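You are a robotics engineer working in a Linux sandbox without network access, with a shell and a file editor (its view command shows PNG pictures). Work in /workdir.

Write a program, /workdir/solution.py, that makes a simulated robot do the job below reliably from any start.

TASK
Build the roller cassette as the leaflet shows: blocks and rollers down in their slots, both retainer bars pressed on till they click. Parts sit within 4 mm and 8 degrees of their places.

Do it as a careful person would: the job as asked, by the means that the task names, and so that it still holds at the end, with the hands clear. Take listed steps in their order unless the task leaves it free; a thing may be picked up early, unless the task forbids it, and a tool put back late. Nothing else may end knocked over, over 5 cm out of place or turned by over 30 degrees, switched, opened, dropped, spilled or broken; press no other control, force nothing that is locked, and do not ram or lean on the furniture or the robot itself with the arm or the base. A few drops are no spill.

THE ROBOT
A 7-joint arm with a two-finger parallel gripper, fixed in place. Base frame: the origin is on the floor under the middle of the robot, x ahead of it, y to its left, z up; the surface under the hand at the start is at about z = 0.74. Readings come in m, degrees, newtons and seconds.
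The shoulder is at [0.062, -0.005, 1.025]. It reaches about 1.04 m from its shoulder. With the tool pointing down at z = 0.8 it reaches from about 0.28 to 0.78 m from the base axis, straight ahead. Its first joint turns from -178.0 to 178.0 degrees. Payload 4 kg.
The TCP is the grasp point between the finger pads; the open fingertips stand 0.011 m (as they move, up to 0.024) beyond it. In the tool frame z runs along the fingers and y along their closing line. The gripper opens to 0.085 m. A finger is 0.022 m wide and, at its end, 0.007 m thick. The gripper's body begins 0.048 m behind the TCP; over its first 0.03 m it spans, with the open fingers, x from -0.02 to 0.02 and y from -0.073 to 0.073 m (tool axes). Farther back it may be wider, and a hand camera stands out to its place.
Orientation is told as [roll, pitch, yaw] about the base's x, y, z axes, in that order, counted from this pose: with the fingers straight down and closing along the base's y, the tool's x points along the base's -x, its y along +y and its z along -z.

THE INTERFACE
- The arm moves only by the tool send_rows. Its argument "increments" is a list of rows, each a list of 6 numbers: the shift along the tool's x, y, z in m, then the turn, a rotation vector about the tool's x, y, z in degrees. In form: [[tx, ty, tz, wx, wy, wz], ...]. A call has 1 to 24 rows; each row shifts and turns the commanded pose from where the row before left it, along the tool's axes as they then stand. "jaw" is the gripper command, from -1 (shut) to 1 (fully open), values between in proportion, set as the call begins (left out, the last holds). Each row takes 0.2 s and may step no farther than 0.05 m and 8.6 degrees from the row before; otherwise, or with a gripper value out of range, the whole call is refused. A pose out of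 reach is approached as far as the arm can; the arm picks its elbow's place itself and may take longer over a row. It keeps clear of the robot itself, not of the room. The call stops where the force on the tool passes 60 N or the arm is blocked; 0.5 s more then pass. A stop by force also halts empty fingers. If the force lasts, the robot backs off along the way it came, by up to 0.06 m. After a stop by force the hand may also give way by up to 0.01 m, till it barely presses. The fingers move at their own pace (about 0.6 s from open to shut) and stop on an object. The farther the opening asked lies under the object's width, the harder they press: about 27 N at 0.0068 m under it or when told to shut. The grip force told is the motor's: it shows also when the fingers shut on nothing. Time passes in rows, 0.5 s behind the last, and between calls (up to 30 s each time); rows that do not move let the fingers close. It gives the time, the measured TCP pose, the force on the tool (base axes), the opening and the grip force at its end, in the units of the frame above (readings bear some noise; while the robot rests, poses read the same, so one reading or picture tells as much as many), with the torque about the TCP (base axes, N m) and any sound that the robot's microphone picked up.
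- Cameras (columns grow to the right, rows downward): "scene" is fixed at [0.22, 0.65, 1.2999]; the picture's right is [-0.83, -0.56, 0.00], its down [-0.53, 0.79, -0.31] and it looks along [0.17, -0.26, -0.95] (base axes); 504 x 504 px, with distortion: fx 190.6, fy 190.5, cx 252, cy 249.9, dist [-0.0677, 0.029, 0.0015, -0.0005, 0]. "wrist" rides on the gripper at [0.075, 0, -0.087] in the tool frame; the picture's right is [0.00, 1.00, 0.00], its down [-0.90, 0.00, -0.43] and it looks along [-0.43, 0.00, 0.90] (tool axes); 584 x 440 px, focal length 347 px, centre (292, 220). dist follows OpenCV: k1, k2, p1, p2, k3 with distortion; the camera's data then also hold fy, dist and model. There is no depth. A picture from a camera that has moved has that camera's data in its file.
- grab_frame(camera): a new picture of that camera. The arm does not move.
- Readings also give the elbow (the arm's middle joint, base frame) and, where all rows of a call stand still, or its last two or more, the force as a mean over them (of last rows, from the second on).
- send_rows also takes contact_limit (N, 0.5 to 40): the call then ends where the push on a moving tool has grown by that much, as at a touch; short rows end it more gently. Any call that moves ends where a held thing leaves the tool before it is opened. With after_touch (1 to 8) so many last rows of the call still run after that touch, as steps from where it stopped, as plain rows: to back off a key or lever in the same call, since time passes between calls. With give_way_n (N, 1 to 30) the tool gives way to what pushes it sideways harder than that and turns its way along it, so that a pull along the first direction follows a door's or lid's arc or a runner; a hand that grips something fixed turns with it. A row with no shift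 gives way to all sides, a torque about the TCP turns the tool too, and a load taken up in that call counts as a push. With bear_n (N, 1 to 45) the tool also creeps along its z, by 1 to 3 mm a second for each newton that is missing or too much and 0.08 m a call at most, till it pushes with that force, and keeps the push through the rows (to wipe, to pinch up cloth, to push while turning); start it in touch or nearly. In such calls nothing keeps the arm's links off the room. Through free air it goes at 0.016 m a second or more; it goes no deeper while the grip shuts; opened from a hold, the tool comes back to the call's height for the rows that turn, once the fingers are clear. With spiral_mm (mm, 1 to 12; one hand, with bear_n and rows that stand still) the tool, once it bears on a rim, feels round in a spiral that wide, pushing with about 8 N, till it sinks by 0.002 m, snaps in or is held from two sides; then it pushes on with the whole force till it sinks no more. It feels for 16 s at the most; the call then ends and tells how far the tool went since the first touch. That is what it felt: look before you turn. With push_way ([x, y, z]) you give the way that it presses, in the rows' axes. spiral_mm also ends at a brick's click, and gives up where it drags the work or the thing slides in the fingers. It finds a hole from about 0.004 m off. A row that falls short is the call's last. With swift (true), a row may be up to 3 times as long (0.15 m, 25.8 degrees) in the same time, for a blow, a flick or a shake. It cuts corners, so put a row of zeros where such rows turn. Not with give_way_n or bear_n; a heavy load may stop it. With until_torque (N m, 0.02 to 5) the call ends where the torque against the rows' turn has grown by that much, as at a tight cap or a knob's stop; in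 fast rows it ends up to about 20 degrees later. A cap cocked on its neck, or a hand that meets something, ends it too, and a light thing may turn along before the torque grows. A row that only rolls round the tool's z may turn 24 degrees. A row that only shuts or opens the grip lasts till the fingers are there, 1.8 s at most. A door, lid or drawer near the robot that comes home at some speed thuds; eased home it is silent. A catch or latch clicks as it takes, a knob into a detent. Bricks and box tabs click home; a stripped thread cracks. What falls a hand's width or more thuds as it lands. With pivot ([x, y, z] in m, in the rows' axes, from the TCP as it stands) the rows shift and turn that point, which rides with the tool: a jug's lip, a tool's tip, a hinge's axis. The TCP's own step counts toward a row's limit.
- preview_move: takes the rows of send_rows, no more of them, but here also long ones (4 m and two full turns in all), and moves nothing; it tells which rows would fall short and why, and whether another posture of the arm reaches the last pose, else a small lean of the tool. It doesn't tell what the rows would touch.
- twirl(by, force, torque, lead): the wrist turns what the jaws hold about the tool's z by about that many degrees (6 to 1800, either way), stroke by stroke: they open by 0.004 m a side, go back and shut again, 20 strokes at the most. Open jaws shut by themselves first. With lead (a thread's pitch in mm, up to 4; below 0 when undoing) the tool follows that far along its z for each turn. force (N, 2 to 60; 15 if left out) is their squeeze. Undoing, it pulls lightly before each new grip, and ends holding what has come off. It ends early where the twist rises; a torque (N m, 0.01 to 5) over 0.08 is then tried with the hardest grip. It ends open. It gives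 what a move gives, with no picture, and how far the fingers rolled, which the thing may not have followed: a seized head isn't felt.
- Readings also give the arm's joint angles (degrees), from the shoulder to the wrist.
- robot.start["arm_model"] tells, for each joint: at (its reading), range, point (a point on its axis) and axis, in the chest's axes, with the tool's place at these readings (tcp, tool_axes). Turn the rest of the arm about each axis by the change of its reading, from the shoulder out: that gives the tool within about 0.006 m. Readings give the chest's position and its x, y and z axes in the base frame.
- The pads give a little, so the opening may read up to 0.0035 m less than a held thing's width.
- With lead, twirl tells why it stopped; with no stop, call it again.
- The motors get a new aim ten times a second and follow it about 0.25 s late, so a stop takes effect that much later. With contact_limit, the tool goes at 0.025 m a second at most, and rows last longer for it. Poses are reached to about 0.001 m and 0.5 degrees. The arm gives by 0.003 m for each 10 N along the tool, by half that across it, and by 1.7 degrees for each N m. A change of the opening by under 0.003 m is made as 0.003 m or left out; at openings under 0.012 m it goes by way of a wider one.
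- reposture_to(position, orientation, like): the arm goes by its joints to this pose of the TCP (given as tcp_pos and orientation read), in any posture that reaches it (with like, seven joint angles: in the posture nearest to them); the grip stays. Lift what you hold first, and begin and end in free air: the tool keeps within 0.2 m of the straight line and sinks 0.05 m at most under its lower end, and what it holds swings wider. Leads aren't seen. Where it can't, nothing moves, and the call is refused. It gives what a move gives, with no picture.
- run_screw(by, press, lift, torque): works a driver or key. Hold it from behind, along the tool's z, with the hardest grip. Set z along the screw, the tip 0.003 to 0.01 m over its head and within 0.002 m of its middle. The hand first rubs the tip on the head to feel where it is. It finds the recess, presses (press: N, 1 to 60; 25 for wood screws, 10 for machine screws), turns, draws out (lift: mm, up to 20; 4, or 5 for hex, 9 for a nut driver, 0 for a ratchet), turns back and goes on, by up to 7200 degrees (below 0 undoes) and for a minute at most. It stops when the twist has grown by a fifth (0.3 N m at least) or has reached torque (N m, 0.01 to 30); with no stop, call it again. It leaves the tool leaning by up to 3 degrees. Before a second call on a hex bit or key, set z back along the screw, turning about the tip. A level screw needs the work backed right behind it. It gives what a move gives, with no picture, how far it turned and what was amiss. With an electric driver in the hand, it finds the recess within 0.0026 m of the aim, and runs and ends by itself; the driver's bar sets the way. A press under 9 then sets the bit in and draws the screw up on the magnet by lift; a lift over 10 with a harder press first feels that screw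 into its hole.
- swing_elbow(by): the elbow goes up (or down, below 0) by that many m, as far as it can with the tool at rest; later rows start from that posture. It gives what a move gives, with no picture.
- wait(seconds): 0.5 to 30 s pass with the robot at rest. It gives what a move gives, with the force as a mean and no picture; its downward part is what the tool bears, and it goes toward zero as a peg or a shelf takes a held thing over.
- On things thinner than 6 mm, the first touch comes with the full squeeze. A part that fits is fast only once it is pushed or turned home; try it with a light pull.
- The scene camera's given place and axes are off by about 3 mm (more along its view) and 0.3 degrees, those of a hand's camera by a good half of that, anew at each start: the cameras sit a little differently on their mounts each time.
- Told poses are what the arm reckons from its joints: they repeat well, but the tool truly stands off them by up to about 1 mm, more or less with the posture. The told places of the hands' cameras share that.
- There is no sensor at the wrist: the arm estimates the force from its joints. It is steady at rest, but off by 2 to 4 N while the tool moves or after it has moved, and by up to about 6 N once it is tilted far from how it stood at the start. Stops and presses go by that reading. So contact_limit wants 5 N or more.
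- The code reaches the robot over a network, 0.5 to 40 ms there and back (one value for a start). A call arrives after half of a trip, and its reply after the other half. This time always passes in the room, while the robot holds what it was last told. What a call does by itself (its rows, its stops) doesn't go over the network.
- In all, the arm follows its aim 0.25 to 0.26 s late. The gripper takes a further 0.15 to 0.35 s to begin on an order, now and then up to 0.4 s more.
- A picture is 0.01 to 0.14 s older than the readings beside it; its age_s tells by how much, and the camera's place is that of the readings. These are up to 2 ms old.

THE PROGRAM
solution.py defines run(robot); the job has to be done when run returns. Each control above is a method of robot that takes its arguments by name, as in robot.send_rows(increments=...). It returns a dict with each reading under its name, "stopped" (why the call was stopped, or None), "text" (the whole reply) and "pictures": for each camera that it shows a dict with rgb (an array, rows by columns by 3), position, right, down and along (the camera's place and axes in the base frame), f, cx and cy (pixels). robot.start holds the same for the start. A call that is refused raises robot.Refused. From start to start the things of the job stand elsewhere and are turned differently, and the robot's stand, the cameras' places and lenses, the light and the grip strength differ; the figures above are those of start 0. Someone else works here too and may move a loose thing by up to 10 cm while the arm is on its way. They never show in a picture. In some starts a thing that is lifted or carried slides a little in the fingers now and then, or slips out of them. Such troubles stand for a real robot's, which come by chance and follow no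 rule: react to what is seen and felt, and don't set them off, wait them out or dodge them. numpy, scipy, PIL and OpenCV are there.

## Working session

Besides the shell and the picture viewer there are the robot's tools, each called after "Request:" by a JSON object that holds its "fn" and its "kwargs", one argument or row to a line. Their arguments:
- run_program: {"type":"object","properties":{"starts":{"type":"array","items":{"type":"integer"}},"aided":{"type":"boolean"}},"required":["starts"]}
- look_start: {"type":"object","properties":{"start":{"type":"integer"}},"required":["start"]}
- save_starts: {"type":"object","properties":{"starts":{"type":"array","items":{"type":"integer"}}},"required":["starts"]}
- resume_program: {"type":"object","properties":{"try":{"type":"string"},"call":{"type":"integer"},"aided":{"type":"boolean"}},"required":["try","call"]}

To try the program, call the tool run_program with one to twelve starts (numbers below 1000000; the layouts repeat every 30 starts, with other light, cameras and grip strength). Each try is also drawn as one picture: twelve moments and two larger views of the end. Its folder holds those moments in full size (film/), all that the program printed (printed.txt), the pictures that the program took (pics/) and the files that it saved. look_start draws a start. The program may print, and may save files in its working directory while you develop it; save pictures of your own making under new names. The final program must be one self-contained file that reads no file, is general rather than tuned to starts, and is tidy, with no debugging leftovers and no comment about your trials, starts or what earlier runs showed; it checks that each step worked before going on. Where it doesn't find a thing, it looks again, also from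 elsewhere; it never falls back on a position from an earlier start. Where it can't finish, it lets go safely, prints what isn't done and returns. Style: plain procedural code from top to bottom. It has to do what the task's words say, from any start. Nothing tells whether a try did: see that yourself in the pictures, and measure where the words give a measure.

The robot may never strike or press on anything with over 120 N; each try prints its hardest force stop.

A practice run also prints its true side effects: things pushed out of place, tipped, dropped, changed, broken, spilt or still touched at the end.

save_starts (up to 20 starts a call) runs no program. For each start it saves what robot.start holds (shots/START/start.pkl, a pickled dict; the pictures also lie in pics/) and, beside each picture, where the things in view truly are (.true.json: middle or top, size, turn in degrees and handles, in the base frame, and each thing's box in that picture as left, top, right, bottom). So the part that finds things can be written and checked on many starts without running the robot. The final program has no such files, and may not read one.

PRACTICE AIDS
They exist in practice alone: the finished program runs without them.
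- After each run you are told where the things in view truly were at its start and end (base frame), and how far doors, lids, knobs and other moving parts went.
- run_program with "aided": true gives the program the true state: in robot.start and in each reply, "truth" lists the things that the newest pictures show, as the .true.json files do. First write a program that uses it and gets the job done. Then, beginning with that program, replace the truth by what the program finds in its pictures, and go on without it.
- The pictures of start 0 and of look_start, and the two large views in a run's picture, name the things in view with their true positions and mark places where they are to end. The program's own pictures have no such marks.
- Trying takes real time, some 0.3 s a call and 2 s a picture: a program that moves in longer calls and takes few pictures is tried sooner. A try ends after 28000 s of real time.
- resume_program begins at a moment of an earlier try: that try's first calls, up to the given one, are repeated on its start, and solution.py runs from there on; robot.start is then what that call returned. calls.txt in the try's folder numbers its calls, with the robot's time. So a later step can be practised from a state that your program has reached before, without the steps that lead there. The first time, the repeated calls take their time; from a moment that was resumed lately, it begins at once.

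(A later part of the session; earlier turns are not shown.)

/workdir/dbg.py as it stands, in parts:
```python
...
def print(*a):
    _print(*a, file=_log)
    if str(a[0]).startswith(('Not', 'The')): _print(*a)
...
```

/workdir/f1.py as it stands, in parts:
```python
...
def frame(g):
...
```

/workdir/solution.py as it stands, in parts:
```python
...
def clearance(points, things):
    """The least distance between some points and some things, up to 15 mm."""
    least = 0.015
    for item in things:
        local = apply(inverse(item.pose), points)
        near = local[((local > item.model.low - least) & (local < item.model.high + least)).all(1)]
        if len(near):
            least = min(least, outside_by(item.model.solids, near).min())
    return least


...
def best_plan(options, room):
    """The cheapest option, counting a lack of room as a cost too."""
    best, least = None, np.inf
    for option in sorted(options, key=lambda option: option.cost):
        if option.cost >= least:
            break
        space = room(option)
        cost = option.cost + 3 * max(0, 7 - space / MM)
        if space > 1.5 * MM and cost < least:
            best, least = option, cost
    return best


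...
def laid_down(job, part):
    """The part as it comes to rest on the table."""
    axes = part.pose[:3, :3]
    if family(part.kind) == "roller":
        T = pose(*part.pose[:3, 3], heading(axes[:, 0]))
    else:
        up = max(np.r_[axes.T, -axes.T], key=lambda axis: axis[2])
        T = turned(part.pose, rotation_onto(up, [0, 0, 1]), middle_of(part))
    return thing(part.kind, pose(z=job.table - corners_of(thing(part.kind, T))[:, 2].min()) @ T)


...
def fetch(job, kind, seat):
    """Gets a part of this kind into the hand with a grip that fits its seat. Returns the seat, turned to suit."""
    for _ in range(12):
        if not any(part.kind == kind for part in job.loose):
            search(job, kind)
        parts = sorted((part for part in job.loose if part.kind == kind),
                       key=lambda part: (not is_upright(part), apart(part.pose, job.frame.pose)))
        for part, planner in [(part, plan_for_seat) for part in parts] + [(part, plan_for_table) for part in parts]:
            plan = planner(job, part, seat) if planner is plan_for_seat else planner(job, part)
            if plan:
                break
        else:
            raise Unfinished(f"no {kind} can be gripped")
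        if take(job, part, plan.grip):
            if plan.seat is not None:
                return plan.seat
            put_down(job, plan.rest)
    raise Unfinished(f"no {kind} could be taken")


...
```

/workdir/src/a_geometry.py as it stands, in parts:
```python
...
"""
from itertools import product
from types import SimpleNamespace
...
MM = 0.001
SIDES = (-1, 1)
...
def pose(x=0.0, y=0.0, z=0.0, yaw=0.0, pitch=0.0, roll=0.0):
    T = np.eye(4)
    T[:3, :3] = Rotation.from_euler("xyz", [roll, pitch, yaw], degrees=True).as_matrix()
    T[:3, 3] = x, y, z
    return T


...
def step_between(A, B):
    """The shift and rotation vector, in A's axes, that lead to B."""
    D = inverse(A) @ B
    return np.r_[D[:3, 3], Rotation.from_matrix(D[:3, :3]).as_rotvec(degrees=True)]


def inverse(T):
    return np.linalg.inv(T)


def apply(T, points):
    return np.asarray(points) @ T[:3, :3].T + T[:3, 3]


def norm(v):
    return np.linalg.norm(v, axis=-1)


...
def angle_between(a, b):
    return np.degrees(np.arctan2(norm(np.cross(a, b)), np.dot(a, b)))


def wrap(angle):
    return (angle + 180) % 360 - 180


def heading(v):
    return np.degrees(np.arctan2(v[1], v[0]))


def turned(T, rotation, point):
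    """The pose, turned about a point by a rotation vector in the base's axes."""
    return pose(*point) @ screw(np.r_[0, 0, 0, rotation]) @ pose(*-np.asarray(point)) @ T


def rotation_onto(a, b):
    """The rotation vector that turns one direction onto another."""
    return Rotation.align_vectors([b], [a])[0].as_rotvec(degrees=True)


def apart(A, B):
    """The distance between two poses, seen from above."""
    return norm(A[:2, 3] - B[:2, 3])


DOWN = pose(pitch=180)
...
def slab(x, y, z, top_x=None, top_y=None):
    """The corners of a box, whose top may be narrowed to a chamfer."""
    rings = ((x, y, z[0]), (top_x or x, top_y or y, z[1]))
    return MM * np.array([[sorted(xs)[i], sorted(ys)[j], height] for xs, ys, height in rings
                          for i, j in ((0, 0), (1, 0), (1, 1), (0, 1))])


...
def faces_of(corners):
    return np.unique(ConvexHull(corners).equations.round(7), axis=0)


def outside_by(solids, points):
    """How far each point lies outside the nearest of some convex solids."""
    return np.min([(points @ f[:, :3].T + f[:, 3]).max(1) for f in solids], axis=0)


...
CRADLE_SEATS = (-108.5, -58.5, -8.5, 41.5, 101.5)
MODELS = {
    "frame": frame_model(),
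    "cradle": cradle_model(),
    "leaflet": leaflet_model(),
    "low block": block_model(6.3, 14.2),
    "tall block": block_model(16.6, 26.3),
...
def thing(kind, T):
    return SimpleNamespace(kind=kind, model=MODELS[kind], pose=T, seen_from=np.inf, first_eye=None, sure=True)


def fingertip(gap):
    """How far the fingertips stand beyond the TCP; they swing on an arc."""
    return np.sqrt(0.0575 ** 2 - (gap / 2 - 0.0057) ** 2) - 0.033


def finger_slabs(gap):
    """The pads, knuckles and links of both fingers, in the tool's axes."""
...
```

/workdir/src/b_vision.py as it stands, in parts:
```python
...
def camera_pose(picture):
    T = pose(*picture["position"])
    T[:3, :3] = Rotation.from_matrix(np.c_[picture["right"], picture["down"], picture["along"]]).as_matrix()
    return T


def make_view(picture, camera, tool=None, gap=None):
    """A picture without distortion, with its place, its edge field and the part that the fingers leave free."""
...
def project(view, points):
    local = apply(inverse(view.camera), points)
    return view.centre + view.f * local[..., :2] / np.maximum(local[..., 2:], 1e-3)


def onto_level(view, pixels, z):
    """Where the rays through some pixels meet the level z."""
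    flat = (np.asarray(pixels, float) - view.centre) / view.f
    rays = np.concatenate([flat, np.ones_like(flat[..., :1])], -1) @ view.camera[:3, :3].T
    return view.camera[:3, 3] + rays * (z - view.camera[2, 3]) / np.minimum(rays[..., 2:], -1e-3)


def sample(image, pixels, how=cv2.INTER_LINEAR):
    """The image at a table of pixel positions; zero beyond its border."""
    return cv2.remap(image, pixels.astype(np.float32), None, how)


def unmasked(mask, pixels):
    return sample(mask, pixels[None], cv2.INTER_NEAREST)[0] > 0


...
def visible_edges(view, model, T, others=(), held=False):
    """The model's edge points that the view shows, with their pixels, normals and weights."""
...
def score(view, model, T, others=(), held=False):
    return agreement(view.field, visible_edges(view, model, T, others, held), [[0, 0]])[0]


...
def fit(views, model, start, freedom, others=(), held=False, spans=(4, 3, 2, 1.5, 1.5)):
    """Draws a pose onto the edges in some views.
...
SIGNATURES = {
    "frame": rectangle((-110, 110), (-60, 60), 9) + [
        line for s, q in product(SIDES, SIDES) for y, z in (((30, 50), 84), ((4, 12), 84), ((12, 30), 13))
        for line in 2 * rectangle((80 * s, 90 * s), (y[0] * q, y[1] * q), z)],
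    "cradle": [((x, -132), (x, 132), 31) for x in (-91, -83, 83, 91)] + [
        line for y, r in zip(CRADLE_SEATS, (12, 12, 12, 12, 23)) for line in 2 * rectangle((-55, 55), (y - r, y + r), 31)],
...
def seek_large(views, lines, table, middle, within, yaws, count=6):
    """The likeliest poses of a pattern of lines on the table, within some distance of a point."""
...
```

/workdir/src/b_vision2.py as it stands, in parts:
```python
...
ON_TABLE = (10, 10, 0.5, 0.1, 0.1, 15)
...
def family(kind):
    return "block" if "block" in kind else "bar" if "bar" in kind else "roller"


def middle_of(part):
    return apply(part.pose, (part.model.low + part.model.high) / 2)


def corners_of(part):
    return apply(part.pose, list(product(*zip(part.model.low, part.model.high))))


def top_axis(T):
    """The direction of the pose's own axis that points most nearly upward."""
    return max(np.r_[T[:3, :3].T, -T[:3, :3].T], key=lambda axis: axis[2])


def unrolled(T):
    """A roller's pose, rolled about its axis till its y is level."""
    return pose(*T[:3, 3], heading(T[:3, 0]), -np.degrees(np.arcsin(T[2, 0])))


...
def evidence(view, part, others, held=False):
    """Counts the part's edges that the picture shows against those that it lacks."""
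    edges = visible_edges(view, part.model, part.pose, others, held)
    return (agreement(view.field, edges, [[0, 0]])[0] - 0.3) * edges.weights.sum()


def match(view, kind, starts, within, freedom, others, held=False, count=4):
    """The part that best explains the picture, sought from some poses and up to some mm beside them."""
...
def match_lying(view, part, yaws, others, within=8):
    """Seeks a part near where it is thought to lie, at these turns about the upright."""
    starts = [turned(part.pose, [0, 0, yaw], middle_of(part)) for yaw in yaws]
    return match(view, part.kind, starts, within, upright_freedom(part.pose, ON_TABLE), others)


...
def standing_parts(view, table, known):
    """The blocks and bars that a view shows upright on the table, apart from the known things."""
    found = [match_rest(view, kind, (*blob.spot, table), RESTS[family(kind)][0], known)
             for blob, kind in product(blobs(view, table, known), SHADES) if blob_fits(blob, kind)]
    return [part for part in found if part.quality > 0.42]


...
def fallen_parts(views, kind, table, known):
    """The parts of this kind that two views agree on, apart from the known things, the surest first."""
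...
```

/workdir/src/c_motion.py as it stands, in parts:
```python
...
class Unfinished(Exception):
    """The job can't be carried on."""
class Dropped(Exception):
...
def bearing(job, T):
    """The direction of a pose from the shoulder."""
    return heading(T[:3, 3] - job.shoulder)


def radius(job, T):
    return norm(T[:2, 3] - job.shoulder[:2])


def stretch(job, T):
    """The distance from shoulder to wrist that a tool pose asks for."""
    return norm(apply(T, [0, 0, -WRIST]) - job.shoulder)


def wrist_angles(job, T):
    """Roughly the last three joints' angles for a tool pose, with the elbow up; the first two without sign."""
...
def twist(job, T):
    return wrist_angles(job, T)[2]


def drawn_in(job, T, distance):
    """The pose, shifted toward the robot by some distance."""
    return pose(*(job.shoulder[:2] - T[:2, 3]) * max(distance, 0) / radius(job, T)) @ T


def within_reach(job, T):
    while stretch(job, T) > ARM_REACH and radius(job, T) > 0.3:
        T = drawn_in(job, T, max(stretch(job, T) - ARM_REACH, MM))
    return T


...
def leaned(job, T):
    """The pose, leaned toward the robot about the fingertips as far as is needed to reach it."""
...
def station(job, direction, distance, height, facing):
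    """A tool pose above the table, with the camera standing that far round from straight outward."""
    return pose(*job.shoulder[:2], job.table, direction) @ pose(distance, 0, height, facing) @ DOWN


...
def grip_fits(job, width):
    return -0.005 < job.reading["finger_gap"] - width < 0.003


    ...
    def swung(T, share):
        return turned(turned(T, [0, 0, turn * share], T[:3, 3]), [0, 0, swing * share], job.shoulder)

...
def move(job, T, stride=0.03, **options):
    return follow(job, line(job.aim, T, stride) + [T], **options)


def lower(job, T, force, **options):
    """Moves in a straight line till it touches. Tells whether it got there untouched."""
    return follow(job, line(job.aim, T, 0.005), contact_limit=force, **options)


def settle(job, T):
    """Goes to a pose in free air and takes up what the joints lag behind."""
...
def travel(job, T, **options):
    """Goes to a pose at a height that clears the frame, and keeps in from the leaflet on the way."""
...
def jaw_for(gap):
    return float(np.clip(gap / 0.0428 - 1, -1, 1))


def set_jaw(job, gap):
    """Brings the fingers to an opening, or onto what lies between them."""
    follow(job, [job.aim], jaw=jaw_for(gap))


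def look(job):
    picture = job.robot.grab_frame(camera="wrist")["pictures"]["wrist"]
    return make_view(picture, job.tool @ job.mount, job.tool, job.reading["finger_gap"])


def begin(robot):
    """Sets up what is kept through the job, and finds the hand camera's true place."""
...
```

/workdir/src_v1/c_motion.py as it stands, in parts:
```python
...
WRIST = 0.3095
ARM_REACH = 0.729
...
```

```bash
cd /workdir; cat > src/d_know.py <<'E'


# ---------------------------------------------------------------- keeping track of things

def assembled(job):
    return [thing(kind, job.frame.pose @ seat) for kind, seat in job.placed]


def in_hand(job):
    return [thing(job.held.kind, job.tool @ job.held.offset)] if job.held else []


def all_things(job, but=None):
    things = [job.frame, job.cradle, job.leaflet] + assembled(job) + job.loose
    return [item for item in things if item is not None and item is not but]


def parts_of(job, kind):
    """The loose parts of a kind that have been seen from two places, the nearest to the frame first."""
    parts = [part for part in job.loose if part.kind == kind and part.sure]
    return sorted(parts, key=lambda part: apart(part.pose, job.frame.pose))


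def forget(job, part):
    job.loose = [other for other in job.loose if other is not part]
    job.last_seen[part.kind] = middle_of(part)[:2]


def off_ground(job, points):
    """How far points lie outside the area where things stood at first. Beyond it may be an edge or a wall."""
    return (np.asarray(points)[..., :2] @ job.ground.equations[:, :2].T + job.ground.equations[:, 2]).max(-1)


def ground_spots(job, step, margin):
    ranges = [np.arange(low - 0.2, high + 0.2, step) for low, high in zip(job.ground.min_bound, job.ground.max_bound)]
    spots = np.array(list(product(*ranges)))
    return spots[off_ground(job, spots) < margin]


def shown_share(view, item, others=()):
    """How much of a thing's edges the view shows, of those that face the camera."""
    middle = middle_of(item) - view.camera[:3, 3]
    aimed = SimpleNamespace(**vars(view))
    aimed.free, aimed.f = np.ones_like(view.free), view.f / 3
    aimed.camera = turned(view.camera, rotation_onto(view.camera[:3, 2], middle), view.camera[:3, 3])
    whole = len(visible_edges(aimed, item.model, item.pose).points)
    return len(visible_edges(view, item.model, item.pose, others).points) / max(whole, 1)


def find_large(job, views, kind, middle, within, yaws, others=()):
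    options = []
    for T in seek_large(views, SIGNATURES[kind], job.table, middle, within, yaws):
        view = max(views, key=lambda view: visible_edges(view, MODELS[kind], T).weights.sum())
        item = thing(kind, fit([view], MODELS[kind], T, ON_TABLE, others, spans=(6, 5, 4, 3, 2, 1.5, 1.5)))
        options.append((evidence(view, item, others), item))
    merit, item = max(options, key=lambda option: option[0])
    return item if merit > 10 else None


def review_large(job, views):
    """Follows the frame or the cradle, with what lies in it, if the views show that it has been moved."""
    for item in (job.frame, job.cradle):
        others = all_things(job, item) + in_hand(job)
        view = max(views, key=lambda view: shown_share(view, item, others))
        if shown_share(view, item, others) > 0.3 and score(view, item.model, item.pose, others) < 0.25:
            yaws = heading(item.pose[:3, 0]) + np.arange(-60, 60, 2)
            found = find_large(job, views, item.kind, item.pose[:2, 3], 0.15, yaws, in_hand(job))
            if found:
                for part in job.loose:
                    if (abs(apply(inverse(item.pose), middle_of(part))[:2]) < item.model.high[:2]).all():
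                        part.pose = found.pose @ inverse(item.pose) @ part.pose
                item.pose = found.pose


def shine(views, roller):
    """How bright a roller's body gets in some views, against the pictures as a whole."""
    points = apply(roller.pose, MM * np.array(list(product(range(-45, 46, 5), range(-7, 8, 2), [0]))))
    shades = []
    for view in views:
        pixels = project(view, points)
        greens = sample(view.image, pixels[None])[0, unmasked(view.free, pixels), 1]
        shades += list(greens / np.median(view.image[..., 1]))
    return np.percentile(shades or [0], 80)


def cradle_rollers(job, views):
    """The rollers in the cradle: the thick roll in the end seat, and of the rest the darker two are rubber."""
    rollers = [thing("metal roller", job.cradle.pose @ pose(0, y * MM, 0.030)) for y in CRADLE_SEATS]
    by_shade = sorted(rollers[:4], key=lambda roller: shine(views, roller))
    kinds = ["rubber roller"] * 2 + ["metal roller"] * 2 + ["adhesive roll"]
    return [thing(kind, roller.pose) for kind, roller in zip(kinds, by_shade + rollers[4:])]


def review_parts(job, view):
    """Corrects the loose parts that a view shows, and forgets those that it should show and doesn't."""
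    eye = view.camera[:3, 3]
    for part in list(job.loose):
        others = all_things(job, part) + in_hand(job)
        distance = norm(middle_of(part) - eye)
        if distance > 0.62 or shown_share(view, part, others) < 0.6:
            continue
        seen = match_lying(view, part, (0, -10, 10) if family(part.kind) == "block" else (0, -2, 2, -4, 4), others)
        if seen.quality > (0.3 if family(part.kind) == "roller" else 0.38):
            part.sure = part.sure or norm(eye - part.first_eye) > 0.1
            if distance < max(part.seen_from, 0.25):
                part.pose, part.seen_from = seen.pose, distance
        elif distance < min(max(1.2 * part.seen_from, 0.3), 0.5):
            forget(job, part)


def stands_free(job, part):
    """Tells whether a part's middle lies clear of all the known things."""
    return clearance(middle_of(part)[None], all_things(job)) > (0.002 if part.sure else 0.008)


def note_parts(job, view):
    """Brings the list of loose parts up to date with a view."""
    review_parts(job, view)
    for part in standing_parts(view, job.table, all_things(job) + in_hand(job)):
        part.sure, part.first_eye = False, view.camera[:3, 3]
        part.seen_from = norm(middle_of(part) - part.first_eye)
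        if stands_free(job, part):
            job.loose.append(part)


def survey(job):
    """Finds the frame, the cradle, the leaflet and the loose parts."""
    picture = job.robot.start["pictures"]["scene"]
    scene = make_view(picture, camera_pose(picture))
    middle = onto_level(scene, scene.centre, job.table)
    cradle = seek_large([scene], SIGNATURES["cradle"], job.table, middle, 0.5, np.arange(0, 360, 2))[0]
    first, views = bearing(job, cradle), []
    middle = station(job, first - 20, 0.5, 0, 0)[:2, 3]
    for offsets, facing in (((18, -7, -32, -57), -90), ((-57, -35, -13, 9, 31), 90)):
        for offset in offsets:
            travel(job, station(job, first + offset, 0.56, 0.33, facing), jaw=1)
            views.append(look(job))
        job.frame = find_large(job, views, "frame", middle, 0.45, np.arange(0, 180, 2))
        job.cradle = find_large(job, views, "cradle", middle, 0.5, np.arange(0, 360, 2))
        if job.frame and job.cradle:
            break
    else:
        raise Unfinished("the frame or the cradle was not found")
    direction = bearing(job, job.frame.pose)
    for offset in (0, -25, 25):
        job.leaflet = find_large(job, views, "leaflet", station(job, direction, 0.8, 0, 0)[:2, 3], 0.3,
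                                 direction - 90 + np.arange(-50, 50, 1.5))
        if job.leaflet:
            break
        travel(job, station(job, direction + offset, 0.55, 0.3, 180))
        views.append(look(job))
    job.loose = cradle_rollers(job, views)
    for view in views:
        note_parts(job, view)
    for view in views:
        review_parts(job, view)
    sure = [item for item in [job.frame, job.cradle] + job.loose if item.sure]
    job.ground = ConvexHull(np.concatenate([corners_of(item)[:, :2] for item in sure]))


def look_round(job, spot, height):
    """Two views of a spot from opposite sides. The hand stays over the known ground and off the leaflet."""
    centre = job.frame.pose[:2, 3]
    way = np.linspace(spot, centre, 40)
    above = pose(*way[np.argmax(off_ground(job, way) < -0.03)])
    distance = min(radius(job, above), 0.6)
    aside = spot - station(job, bearing(job, above), distance, 0, 0)[:2, 3]
    turn = 90 if norm(aside) < 0.05 else np.clip((heading(aside) - bearing(job, above) + 90) % 180, 25, 155)
    views = []
    for facing in sorted((turn - 180, turn), key=lambda facing: abs(wrap(facing + 180) - twist(job, job.tool))):
        T = within_reach(job, station(job, bearing(job, above), distance, height + 0.4 * min(norm(aside), 0.25), facing))
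        while clearance(apply(T, hand_points(0.085)), all_things(job)) < 0.015:
            T = drawn_in(job, pose(z=0.01) @ T, 0.01)
        travel(job, T, **({} if job.held else {"jaw": 1}))
        views.append(look(job))
    review_large(job, views)
    return views


def note_fallen(job, views, kind, wanted):
    """Adds parts of a kind that two views show, however and on whatever they lie."""
    for part in fallen_parts(views, kind, job.table, all_things(job)):
        if family(kind) == "roller":
            part.pose = unrolled(part.pose)
            if (shine(views, part) < 0.55) != (kind == "rubber roller"):
                continue
        if stands_free(job, part) and len(parts_of(job, kind)) < wanted:
            part.seen_from = norm(middle_of(part) - views[0].camera[:3, 3])
            job.loose.append(part)


def search(job, kind, wanted):
    """Looks for missing parts of a kind: first where one was last seen, then all over the table."""
    likely = [job.last_seen.pop(kind)] if kind in job.last_seen else []
    likely += [middle_of(part)[:2] for part in job.loose if part.kind == kind and not part.sure]
    near = likely[0] if likely else job.tool[:2, 3]
    others = sorted(ground_spots(job, 0.19, 0.16), key=lambda spot: norm(spot - near))
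    for spot, height in [(spot, 0.17) for spot in likely] + [(spot, 0.22) for spot in others]:
        views = look_round(job, spot, height)
        for view in views:
            review_parts(job, view)
        if len(parts_of(job, kind)) < wanted:
            note_fallen(job, views, kind, wanted)
        for view in views:
            note_parts(job, view)
        if len(parts_of(job, kind)) >= wanted:
            return
    raise Unfinished(f"a {kind} was not found")


def locate_frame(job, view, others):
    """Fits the frame anew. Tells whether it still stands about where it did."""
    others, model = assembled(job) + others, job.frame.model
    tries = [fit([view], model, job.frame.pose, (5, 5, 1, 0.1, 0.1, 3), others, spans=spans)
             for spans in ((8, 6, 4, 3, 2, 1.5, 1.5), (3, 2, 1.5, 1.5))]
    T = max(tries, key=lambda T: score(view, model, T, others))
    if score(view, model, T, others) < 0.25:
        return False
    job.frame.pose = pose(*T[:3, 3], heading(T[:3, 0]))
    return True


def measure_hold(job, view):
    """Fits the held part between the fingers, where it may have slid or swung. Tells how well it was seen."""
    held, part = job.held, in_hand(job)[0]
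    solids = [faces_of(corners) for corners in finger_slabs(held.width)]
    fingers = SimpleNamespace(pose=job.tool, model=SimpleNamespace(solids=solids))
    along_tool = abs(held.offset[:3, :3].T)
    freedom = np.r_[along_tool @ [0.4, 0.4, 0.6], along_tool @ [0.4, 1, 0.6]]

    def slid(sinks, swings):
        return [pose(z=-sink * MM) @ turned(part.pose, swing * job.tool[:3, 1], middle_of(part))
                for sink, swing in product(sinks, swings)]

    # The camera judges distance poorly, so a change of place is believed only where it explains the picture better.
    swings = np.array([0, -1, 1, -2, 2]) * (6 if family(part.kind) == "block" else 3)
    guesses = [([part.pose], 0, 0), (slid(range(-4, 23), swings), 0, 0.04), (slid(range(-4, 23, 2), swings), 5, 0.1)]
    if family(part.kind) == "block":
        guesses.append((slid((0, 4, 8), range(30, 331, 10)), 5, 0.1))
    options = [(match(view, part.kind, starts, within, freedom, [fingers], True), doubt)
               for starts, within, doubt in guesses]
    seen, _ = max(options, key=lambda option: option[0].quality - option[1])
    held.offset = inverse(job.tool) @ seen.pose
    return seen.quality
E
cat > src/e_plan.py <<'E'


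# ---------------------------------------------------------------- planning grips

# The hand's body, its camera and the wrist, in the tool's axes.
HAND = [slab((-40, 40), (-45, 45), (-200, -66)), slab((40, 110), (-30, 30), (-130, -75)),
        slab((-50, 50), (-50, 50), (-370, -200))]
FINGER_PLAY = 0.006
HOVER = 0.065


def surface_points(corners, spacing=0.005):
    counts = [int(norm(corners[k] - corners[0]) / spacing) + 2 for k in (1, 3, 4)]
    grid = np.array(list(product(*(np.linspace(0, 1, count) for count in counts))))
    u, v, w = grid[((grid == 0) | (grid == 1)).any(1)].T
    weights = np.array([(1 - u) * (1 - v), u * (1 - v), u * v, (1 - u) * v])
    return np.r_[weights * (1 - w), weights * w].T @ corners


@cache
def hand_points(gap):
    return np.concatenate([surface_points(corners) for corners in finger_slabs(gap)]
                          + [surface_points(corners, 0.008) for corners in HAND])


def clearance(points, things):
    """The least distance between some points and some things, up to 15 mm."""
    least = 0.015
    for item in things:
        local = apply(inverse(item.pose), points)
        near = local[((local > item.model.low - least) & (local < item.model.high + least)).all(1)]
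        if len(near):
            least = min(least, outside_by(item.model.solids, near).min())
    return least


def is_upright(part):
    return family(part.kind) == "roller" or part.pose[2, 2] > 0.75


def grips(part, pitches, rolls):
    """The ways to close the fingers across a part, with the tool leaning by these angles."""
    size, middle = part.model.high - part.model.low, (part.model.high + part.model.low) / 2
    axes = [axis for axis in range(3) if size[axis] < 0.05 and axis != abs(part.pose[2, :3]).argmax()]
    return [SimpleNamespace(axis=axis, side=side, pitch=pitch, roll=roll, width=size[axis], point=middle,
                            cost=abs(pitch) + abs(roll) * (0.5 if family(part.kind) == "roller" else 3))
            for axis, side, pitch, roll in product(axes, SIDES, pitches, rolls)]


def pick_pose(job, part, grip):
    """Where the tool takes a part: the pads' ends round its middle, as low as what it lies on allows."""
    roller = family(part.kind) == "roller"
    closing, up = grip.side * part.pose[:3, grip.axis], top_axis(part.pose)
    T = pose(*apply(part.pose, grip.point))
    T[:3, :3] = np.c_[np.cross(closing, up), closing, up]
    T = T @ pose(roll=grip.roll) @ pose(pitch=grip.pitch) @ DOWN
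    T = T @ pose(z=(0.010 if roller else 0.007) - fingertip(grip.width))
    fingers = np.concatenate(finger_slabs(grip.width) + finger_slabs(grip.width + 2 * FINGER_PLAY))
    floor = job.table if roller else max(job.table, corners_of(part)[:, 2].min())
    return pose(z=max(0, floor + 0.0023 - apply(T, fingers)[:, 2].min())) @ T


def hold(part, grip, pick):
    """The part as the tool holds it, once it lies flat against the pads and midway between them."""
    flat = turned(part.pose, rotation_onto(grip.side * part.pose[:3, grip.axis], pick[:3, 1]), middle_of(part))
    offset = inverse(pick) @ flat
    offset[1, 3] -= middle_of(thing(part.kind, offset))[1]
    return SimpleNamespace(kind=part.kind, width=grip.width, offset=offset)


def awkwardness(job, T):
    """What a tool pose costs for nearing a joint's stop or leaving the known ground; infinite where it won't do."""
    swivel, bend, turn = wrist_angles(job, T)
    tip, camera, wrist = off_ground(job, apply(T, [[0, 0, 0], [0.11, 0, -0.1], [0, 0, -WRIST]]))
    overhang = max(0, max(camera, wrist + 0.05) - max(tip, 0))
    if swivel > 100 or not 10 < bend < 108 or abs(turn) > 160 or overhang > 0.125:
        return np.inf
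    if stretch(job, pose(z=0.012) @ T) > ARM_REACH + MM:
        return np.inf
    return 0.1 * max(0, abs(turn) - 100) + 40 * overhang


def room_to_pick(job, part, grip):
    pick, points = pick_pose(job, part, grip), hand_points(grip.width + 2 * FINGER_PLAY)
    if apply(pick, np.concatenate(HAND))[:, 2].min() < job.table + 0.008:
        return 0
    hover = pick @ pose(z=-HOVER)
    return min(clearance(apply(T, points), all_things(job, part))
               for T in (pick, pick @ pose(z=-HOVER / 2), hover, pose(z=0.04) @ hover))


def best_plan(options, room):
    """The cheapest option, counting a lack of room as a cost too."""
    best, least = None, np.inf
    for option in sorted(options, key=lambda option: option.cost):
        if option.cost >= least:
            break
        space = room(option)
        cost = option.cost + 3 * max(0, 7 - space / MM)
        if space > 1.5 * MM and cost < least:
            best, least = option, cost
    return best


def plan_for_seat(job, part, seat):
    """A grip that takes an upright part where it lies and fits it into its seat, if there is one."""
    roller, options = family(part.kind) == "roller", []
    for grip in grips(part, range(-24, 25, 3) if roller else (-6, -3, 0, 3, 6), range(-24, 25, 4) if roller else (0,)):
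        pick = pick_pose(job, part, grip)
        if grip.axis != int(roller) or awkwardness(job, pick) == np.inf:
            continue
        for half_turn in (0, 180):
            goal = seat @ pose(yaw=half_turn)
            T = job.frame.pose @ goal @ inverse(hold(part, grip, pick).offset)
            reachable = leaned(job, pose(z=0.024) @ T)
            cost = grip.cost + awkwardness(job, pick) + awkwardness(job, pose(z=-0.012) @ reachable)
            cost += 3 * angle_between(T[:3, 2], reachable[:3, 2]) + 0.01 * abs(twist(job, T) - twist(job, pick))
            options.append(SimpleNamespace(part=part, grip=grip, seat=goal, tool=T, cost=cost))

    def room(option):
        points = apply(option.tool, hand_points(option.grip.width + 0.005))
        at_seat = clearance(points, all_things(job, part))
        return min(at_seat + 2 * MM, room_to_pick(job, part, option.grip)) if at_seat > 0 else 0

    return best_plan(options, room)


def laid_down(job, part):
    """The part as it comes to rest on the table."""
    T = unrolled(part.pose) if family(part.kind) == "roller" else part.pose
    T = turned(T, rotation_onto(top_axis(T), [0, 0, 1]), middle_of(part))
    return thing(part.kind, pose(z=job.table - corners_of(thing(part.kind, T))[:, 2].min()) @ T)


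def tipping_plans(job, part):
    """The grips with which a fallen part is tipped about the fingers' closing line toward upright."""
    tips = [(grip, 90 if grip.pitch < 0 else -90) for grip in grips(part, (-35, 55), [0])]
    if family(part.kind) == "bar":
        # A bar on its side is taken by the ends of its rib, and tipped till it drops onto its base.
        tips = [(SimpleNamespace(axis=1, side=side, pitch=0, roll=0, width=0.0492, point=[0, 0, 0.0235]), 58)
                for side in SIDES]
    plans = []
    for grip, tip in tips:
        flat = laid_down(job, part).pose
        rest = turned(flat, tip * grip.side * flat[:3, grip.axis], flat[:3, 3])
        cost = awkwardness(job, pick_pose(job, part, grip))
        if rest[2, 2] > flat[2, 2] + 0.5 and cost < np.inf:
            plans.append(SimpleNamespace(part=part, grip=grip, seat=None, rest=rest, cost=cost))
    return plans


def free_spots(job, part, count=8):
    """Open places on the known ground within easy reach, each with a cost for how near other things stand."""
    spots = ground_spots(job, 0.01, -0.02)
    spots = spots[abs(norm(spots - job.shoulder[:2]) - 0.51) < 0.15]
    space = np.full(len(spots), 0.09)
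    for item in all_things(job, part):
        corners = corners_of(item)
        outline = ConvexHull(corners[:, :2]).equations
        tallness = min(corners[:, 2].max() - job.table, 0.09)
        space = np.minimum(space, (spots @ outline[:, :2].T + outline[:, 2]).max(1) - 0.6 * tallness)
    costs = 20 * norm(spots - part.pose[:2, 3]) - 1000 * space
    chosen = []
    for index in np.argsort(costs):
        if len(chosen) < count and all(norm(spots[index] - spot) > 0.05 for spot, _ in chosen):
            chosen.append((spots[index], costs[index]))
    return chosen


def put_pose(job, part, held, rest):
    """Where the tool sets a held part down, resting as told, so that it can be taken on from there."""
    box = apply(held.offset, surface_points(slab(*zip(part.model.low / MM, part.model.high / MM))))
    points, options = np.r_[hand_points(held.width + 2 * FINGER_PLAY), box], []
    for (spot, cost), yaw in product(free_spots(job, part), range(0, 360, 15)):
        T = pose(yaw=yaw) @ rest
        T = pose(*spot - middle_of(thing(part.kind, T))[:2]) @ T @ inverse(held.offset)
        T = pose(z=job.table - apply(T, points)[:, 2].min()) @ T
        cost += awkwardness(job, T) + 0.02 * abs(twist(job, T) - twist(job, job.tool))
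        options.append(SimpleNamespace(tool=T, cost=cost))

    def room(option):
        laid = laid_down(job, thing(part.kind, option.tool @ held.offset))
        space = min(clearance(apply(T, points), all_things(job, part)) for T in (option.tool, pose(z=0.04) @ option.tool))
        if space < 0.008 or apply(option.tool, box)[:, 2].min() > job.table + 0.004:
            return 0
        elsewhere = SimpleNamespace(**{**vars(job), "loose": [other for other in job.loose if other is not part]})
        onward = is_upright(laid) or any(room_to_pick(elsewhere, laid, plan.grip) > 0.004
                                         for plan in tipping_plans(job, laid))
        return space - 0.005 if onward else 0

    best = best_plan(options, room)
    return None if best is None else best.tool


def plan_for_table(job, part):
    """A grip that brings a part to an open place within easy reach, tipping it toward upright if it has fallen."""
    options = [] if is_upright(part) else tipping_plans(job, part)
    for grip in grips(part, range(-30, 31, 5), range(-20, 21, 4)):
        cost = 200 + grip.cost + awkwardness(job, pick_pose(job, part, grip))
        options.append(SimpleNamespace(part=part, grip=grip, seat=None, rest=laid_down(job, part).pose, cost=cost))

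    def room(option):
        space = room_to_pick(job, part, option.grip)
        held = hold(part, option.grip, pick_pose(job, part, option.grip))
        return space if space > 1.5 * MM and put_pose(job, part, held, option.rest) is not None else 0

    return best_plan(options, room)


def choose_plan(job, kind, seat):
    """Prefers a part that can go straight into the seat, unless another has fallen into the frame."""
    parts = parts_of(job, kind)
    in_frame = [part for part in parts if (abs(apply(inverse(job.frame.pose), middle_of(part))) < [0.11, 0.06, 1]).all()]
    for group in (in_frame, parts):
        for part in filter(is_upright, group):
            if plan := plan_for_seat(job, part, seat):
                return plan
        for part in group:
            if plan := plan_for_table(job, part):
                return plan
    raise Unfinished(f"no {kind} can be gripped")
E
cat > src/f_handle.py <<'E'


# ---------------------------------------------------------------- handling the parts

# The height in the frame from which each kind of part is lowered, and that above which it has play.
ENTRY = {"low block": (91, 91), "tall block": (91, 91), "metal roller": (101, 36), "rubber roller": (101, 62),
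         "adhesive roll": (101, 101), "retainer bar": (101, 101)}


def release(job):
    """Opens a little and draws the fingers straight up."""
    move(job, pose(z=job.tool[2, 3] - job.aim[2, 3]) @ job.aim)
    open_up(job)


def open_up(job):
    held, job.held = job.held, None
    job.last_seen[held.kind] = middle_of(thing(held.kind, job.tool @ held.offset))[:2]
    set_jaw(job, held.width + 0.006)
    move(job, leaned(job, pose(z=0.03) @ job.aim), 0.01)


def take(job, part, grip):
    """Looks at a part from close above, grips it and lifts it. Tells whether it is in the hand."""
    hover, opening = pick_pose(job, part, grip) @ pose(z=-HOVER), grip.width + 2 * FINGER_PLAY
    if not travel(job, hover, jaw=jaw_for(opening)):
        forget(job, part)
        return False
    note_parts(job, look(job))
    if not any(other is part for other in job.loose) or room_to_pick(job, part, grip) < MM:
        return False
    forget(job, part)
    pick = pick_pose(job, part, grip)
    if settle(job, pick @ pose(z=-0.035)):
        lower(job, pick, 8)
    if norm(step_between(job.tool, pick)[:3]) < 3 * MM:
        set_jaw(job, 0)
    if not grip_fits(job, grip.width):
        set_jaw(job, opening)
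        move(job, hover)
        return False
    job.held = hold(part, grip, job.tool)
    move(job, pose(z=0.012) @ job.aim, 0.006)
    move(job, job.aim @ pose(z=-0.04), 0.015)
    return True


def put_down(job, rest=None):
    """Sets the held part down on an open place of the table, resting as told or else as it is held."""
    part = in_hand(job)[0]
    rest = laid_down(job, part).pose if rest is None else rest
    for attempt in range(5):
        T = put_pose(job, in_hand(job)[0], job.held, rest)
        if T is None:
            break
        if attempt and apart(T, job.aim) < 0.03 and norm(step_between(job.aim, T)[3:]) < 20:
            move(job, pose(z=0.03) @ T)
            lower(job, pose(z=-0.004) @ T, 6)
            job.loose.append(laid_down(job, in_hand(job)[0]))
            release(job)
            return
        travel(job, pose(z=0.05) @ T)
        view = look(job)
        measure_hold(job, view)
        note_parts(job, view)
    raise Unfinished("there is no room on the table")


def over_seat(job, seat, height):
    """The tool pose that holds the part straight above its seat, at a height in the frame."""
    return leaned(job, job.frame.pose @ pose(z=height - seat[2, 3]) @ seat @ inverse(job.held.offset))


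def above_seat_by(job, seat):
    return (inverse(job.frame.pose) @ job.tool @ job.held.offset)[2, 3] - seat[2, 3]


def sight(job):
    """Measures the part in the hand and the frame in one picture. Tells whether both were seen."""
    view = look(job)
    quality = measure_hold(job, view)
    if locate_frame(job, view, in_hand(job)):
        return quality > 0.3
    look_round(job, job.frame.pose[:2, 3], 0.25)
    return False


def held_upright(job):
    return job.held.offset[2, 2] < -0.75


def line_up(job, seat, height):
    """Brings the held part above its seat, guided by two pictures. Tells whether it stands ready."""
    return (travel(job, over_seat(job, seat, height + 0.035)) and sight(job) and held_upright(job)
            and settle(job, over_seat(job, seat, height)) and sight(job) and held_upright(job)
            and settle(job, over_seat(job, seat, height)))


def bottom_out(job, seat):
    """Lowers the held part till it bears. Tells whether that was at the height of its seat."""
    enough = (5 if job.held.kind == "retainer bar" else 3.3) * MM
    for force in (9, 12, 15, 15, 15):
        goal = pose(z=-max(above_seat_by(job, seat), 0) - 0.003) @ job.tool
        touched = not lower(job, goal, force) or job.tool[2, 3] > goal[2, 3] + 0.0015
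        if touched and above_seat_by(job, seat) < enough:
            return True
    return False


def insert(job, seat):
    """Lowers the held part into its seat and lets go. Tells whether it went all the way down."""
    entry, tight = (height * MM for height in ENTRY[job.held.kind])
    for _ in range(3):
        if held_upright(job) and line_up(job, seat, entry):
            if tight < entry and lower(job, over_seat(job, seat, tight), 8):
                settle(job, over_seat(job, seat, tight))
            if bottom_out(job, seat):
                release(job)
                return True
            lower(job, pose(z=entry - seat[2, 3] - above_seat_by(job, seat)) @ job.tool, 25)
    put_down(job)
    return False


def in_seat(job, part, seat):
    """Tells whether a part has its seat's place and direction."""
    wanted = thing(part.kind, job.frame.pose @ seat)
    axis = np.argmax(part.model.high - part.model.low) if family(part.kind) != "block" else 0
    offset = middle_of(part) - middle_of(wanted)
    return (norm(offset[:2]) < 3 * MM and abs(offset[2]) < (6 if family(part.kind) == "bar" else 3.5) * MM
            and abs(part.pose[:3, axis] @ wanted.pose[:3, axis]) > 0.99 and is_upright(part))


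def sits(job, kind, seat):
    """Looks from above whether a part is in its seat."""
    move(job, leaned(job, pose(z=job.table + 0.145 - job.aim[2, 3]) @ job.aim), 0.02)
    view = look(job)
    locate_frame(job, view, [thing(kind, job.frame.pose @ seat)])
    others = [job.frame] + assembled(job)
    part = thing(kind, fit([view], MODELS[kind], job.frame.pose @ seat, (1, 1, 2, 0.3, 0.3, 0.5), others))
    return score(view, part.model, part.pose, others) > 0.2 and in_seat(job, part, seat)


def place(job, kind, seat, wanted):
    """Brings one of the parts of a kind into a seat; wanted is how many of them should still be loose."""
    for _ in range(16):
        if len(parts_of(job, kind)) < wanted:
            search(job, kind, wanted)
        for part in parts_of(job, kind):
            if in_seat(job, part, seat):
                forget(job, part)
                return
        plan = choose_plan(job, kind, seat)
        try:
            if not take(job, plan.part, plan.grip):
                continue
            if plan.seat is None:
                put_down(job, plan.rest)
            elif insert(job, plan.seat) and sits(job, kind, seat):
                return
        except Dropped:
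            open_up(job)
            if norm(job.last_seen[kind] - (job.frame.pose @ seat)[:2, 3]) < 0.01 and sits(job, kind, seat):
                return
    raise Unfinished(f"a {kind} could not be brought into its seat")


def press(job, seat):
    """Presses a bar home with the shut fingertips on its rib, till it clicks."""
    for along in (0, -0.012, 0.012):
        if job.clicked:
            return
        rib = job.frame.pose @ seat @ pose(0, along, MODELS["retainer bar"].high[2])
        top = min((rib @ pose(z=fingertip(0), yaw=half_turn) @ DOWN for half_turn in (0, 180)),
                  key=lambda T: abs(twist(job, T) - twist(job, job.tool)))
        above = leaned(job, pose(z=0.012) @ top)
        if travel(job, above, jaw=-1) and settle(job, above):
            lower(job, leaned(job, top), 6)
            while not job.clicked and job.reading["contact_force"][2] < 40 and job.aim[2, 3] > top[2, 3] - 0.02:
                move(job, pose(z=-0.002) @ job.aim)
            move(job, leaned(job, pose(z=0.03) @ top))
    if not job.clicked:
        raise Unfinished("a retainer bar did not click")


def let_go(job):
    """Leaves whatever is held on the table, or else on what lies below the hand."""
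    with suppress(Unfinished, Dropped, job.robot.Refused):
        if job.held:
            put_down(job)
    with suppress(Unfinished, Dropped, job.robot.Refused):
        if job.held:
            lower(job, pose(z=job.table - job.aim[2, 3]) @ job.aim, 6)
    if job.held:
        open_up(job)


def steps():
    """The parts and their seats in the frame, in the leaflet's order."""
    slots = list(product((-0.085, 0.085), (-0.021, 0.021)))
    return ([("low block", pose(x, y, 0.0142)) for x, y in slots]
            + [("metal roller", pose(0, y, 0.024)) for y in (-0.021, 0.021)]
            + [("tall block", pose(x, y, 0.0292)) for x, y in slots]
            + [("rubber roller", pose(0, y, 0.0486)) for y in (-0.021, 0.021)]
            + [("adhesive roll", pose(0, 0, 0.075))]
            + [("retainer bar", pose(x, 0, 0.086)) for x in (-0.085, 0.085)])


def run(robot):
    job, to_do = begin(robot), steps()
    try:
        survey(job)
        while to_do:
            kind, seat = to_do[0]
            job.clicked = False
            place(job, kind, seat, sum(other == kind for other, _ in to_do))
            if kind == "retainer bar":
                press(job, seat)
            job.last_seen.pop(kind, None)
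            job.placed.append(to_do.pop(0))
        print("The cassette is built.")
    except (Unfinished, robot.Refused) as reason:
        let_go(job)
        print(f"Not finished: {reason}. Still to be fitted: {', '.join(kind for kind, _ in to_do)}.")
    with suppress(Unfinished):
        move(job, within_reach(job, pose(z=job.table + 0.25 - job.aim[2, 3]) @ job.aim))
E
python - <<'E'
def sub(f,a,b):
    s=open(f).read(); assert a in s,(f,a); open(f,'w').write(s.replace(a,b,1))
sub('/workdir/src/a_geometry.py','from itertools import product','from contextlib import suppress\nfrom functools import cache\nfrom itertools import product')
E
python --version
```

```text
Python 3.13.15
```

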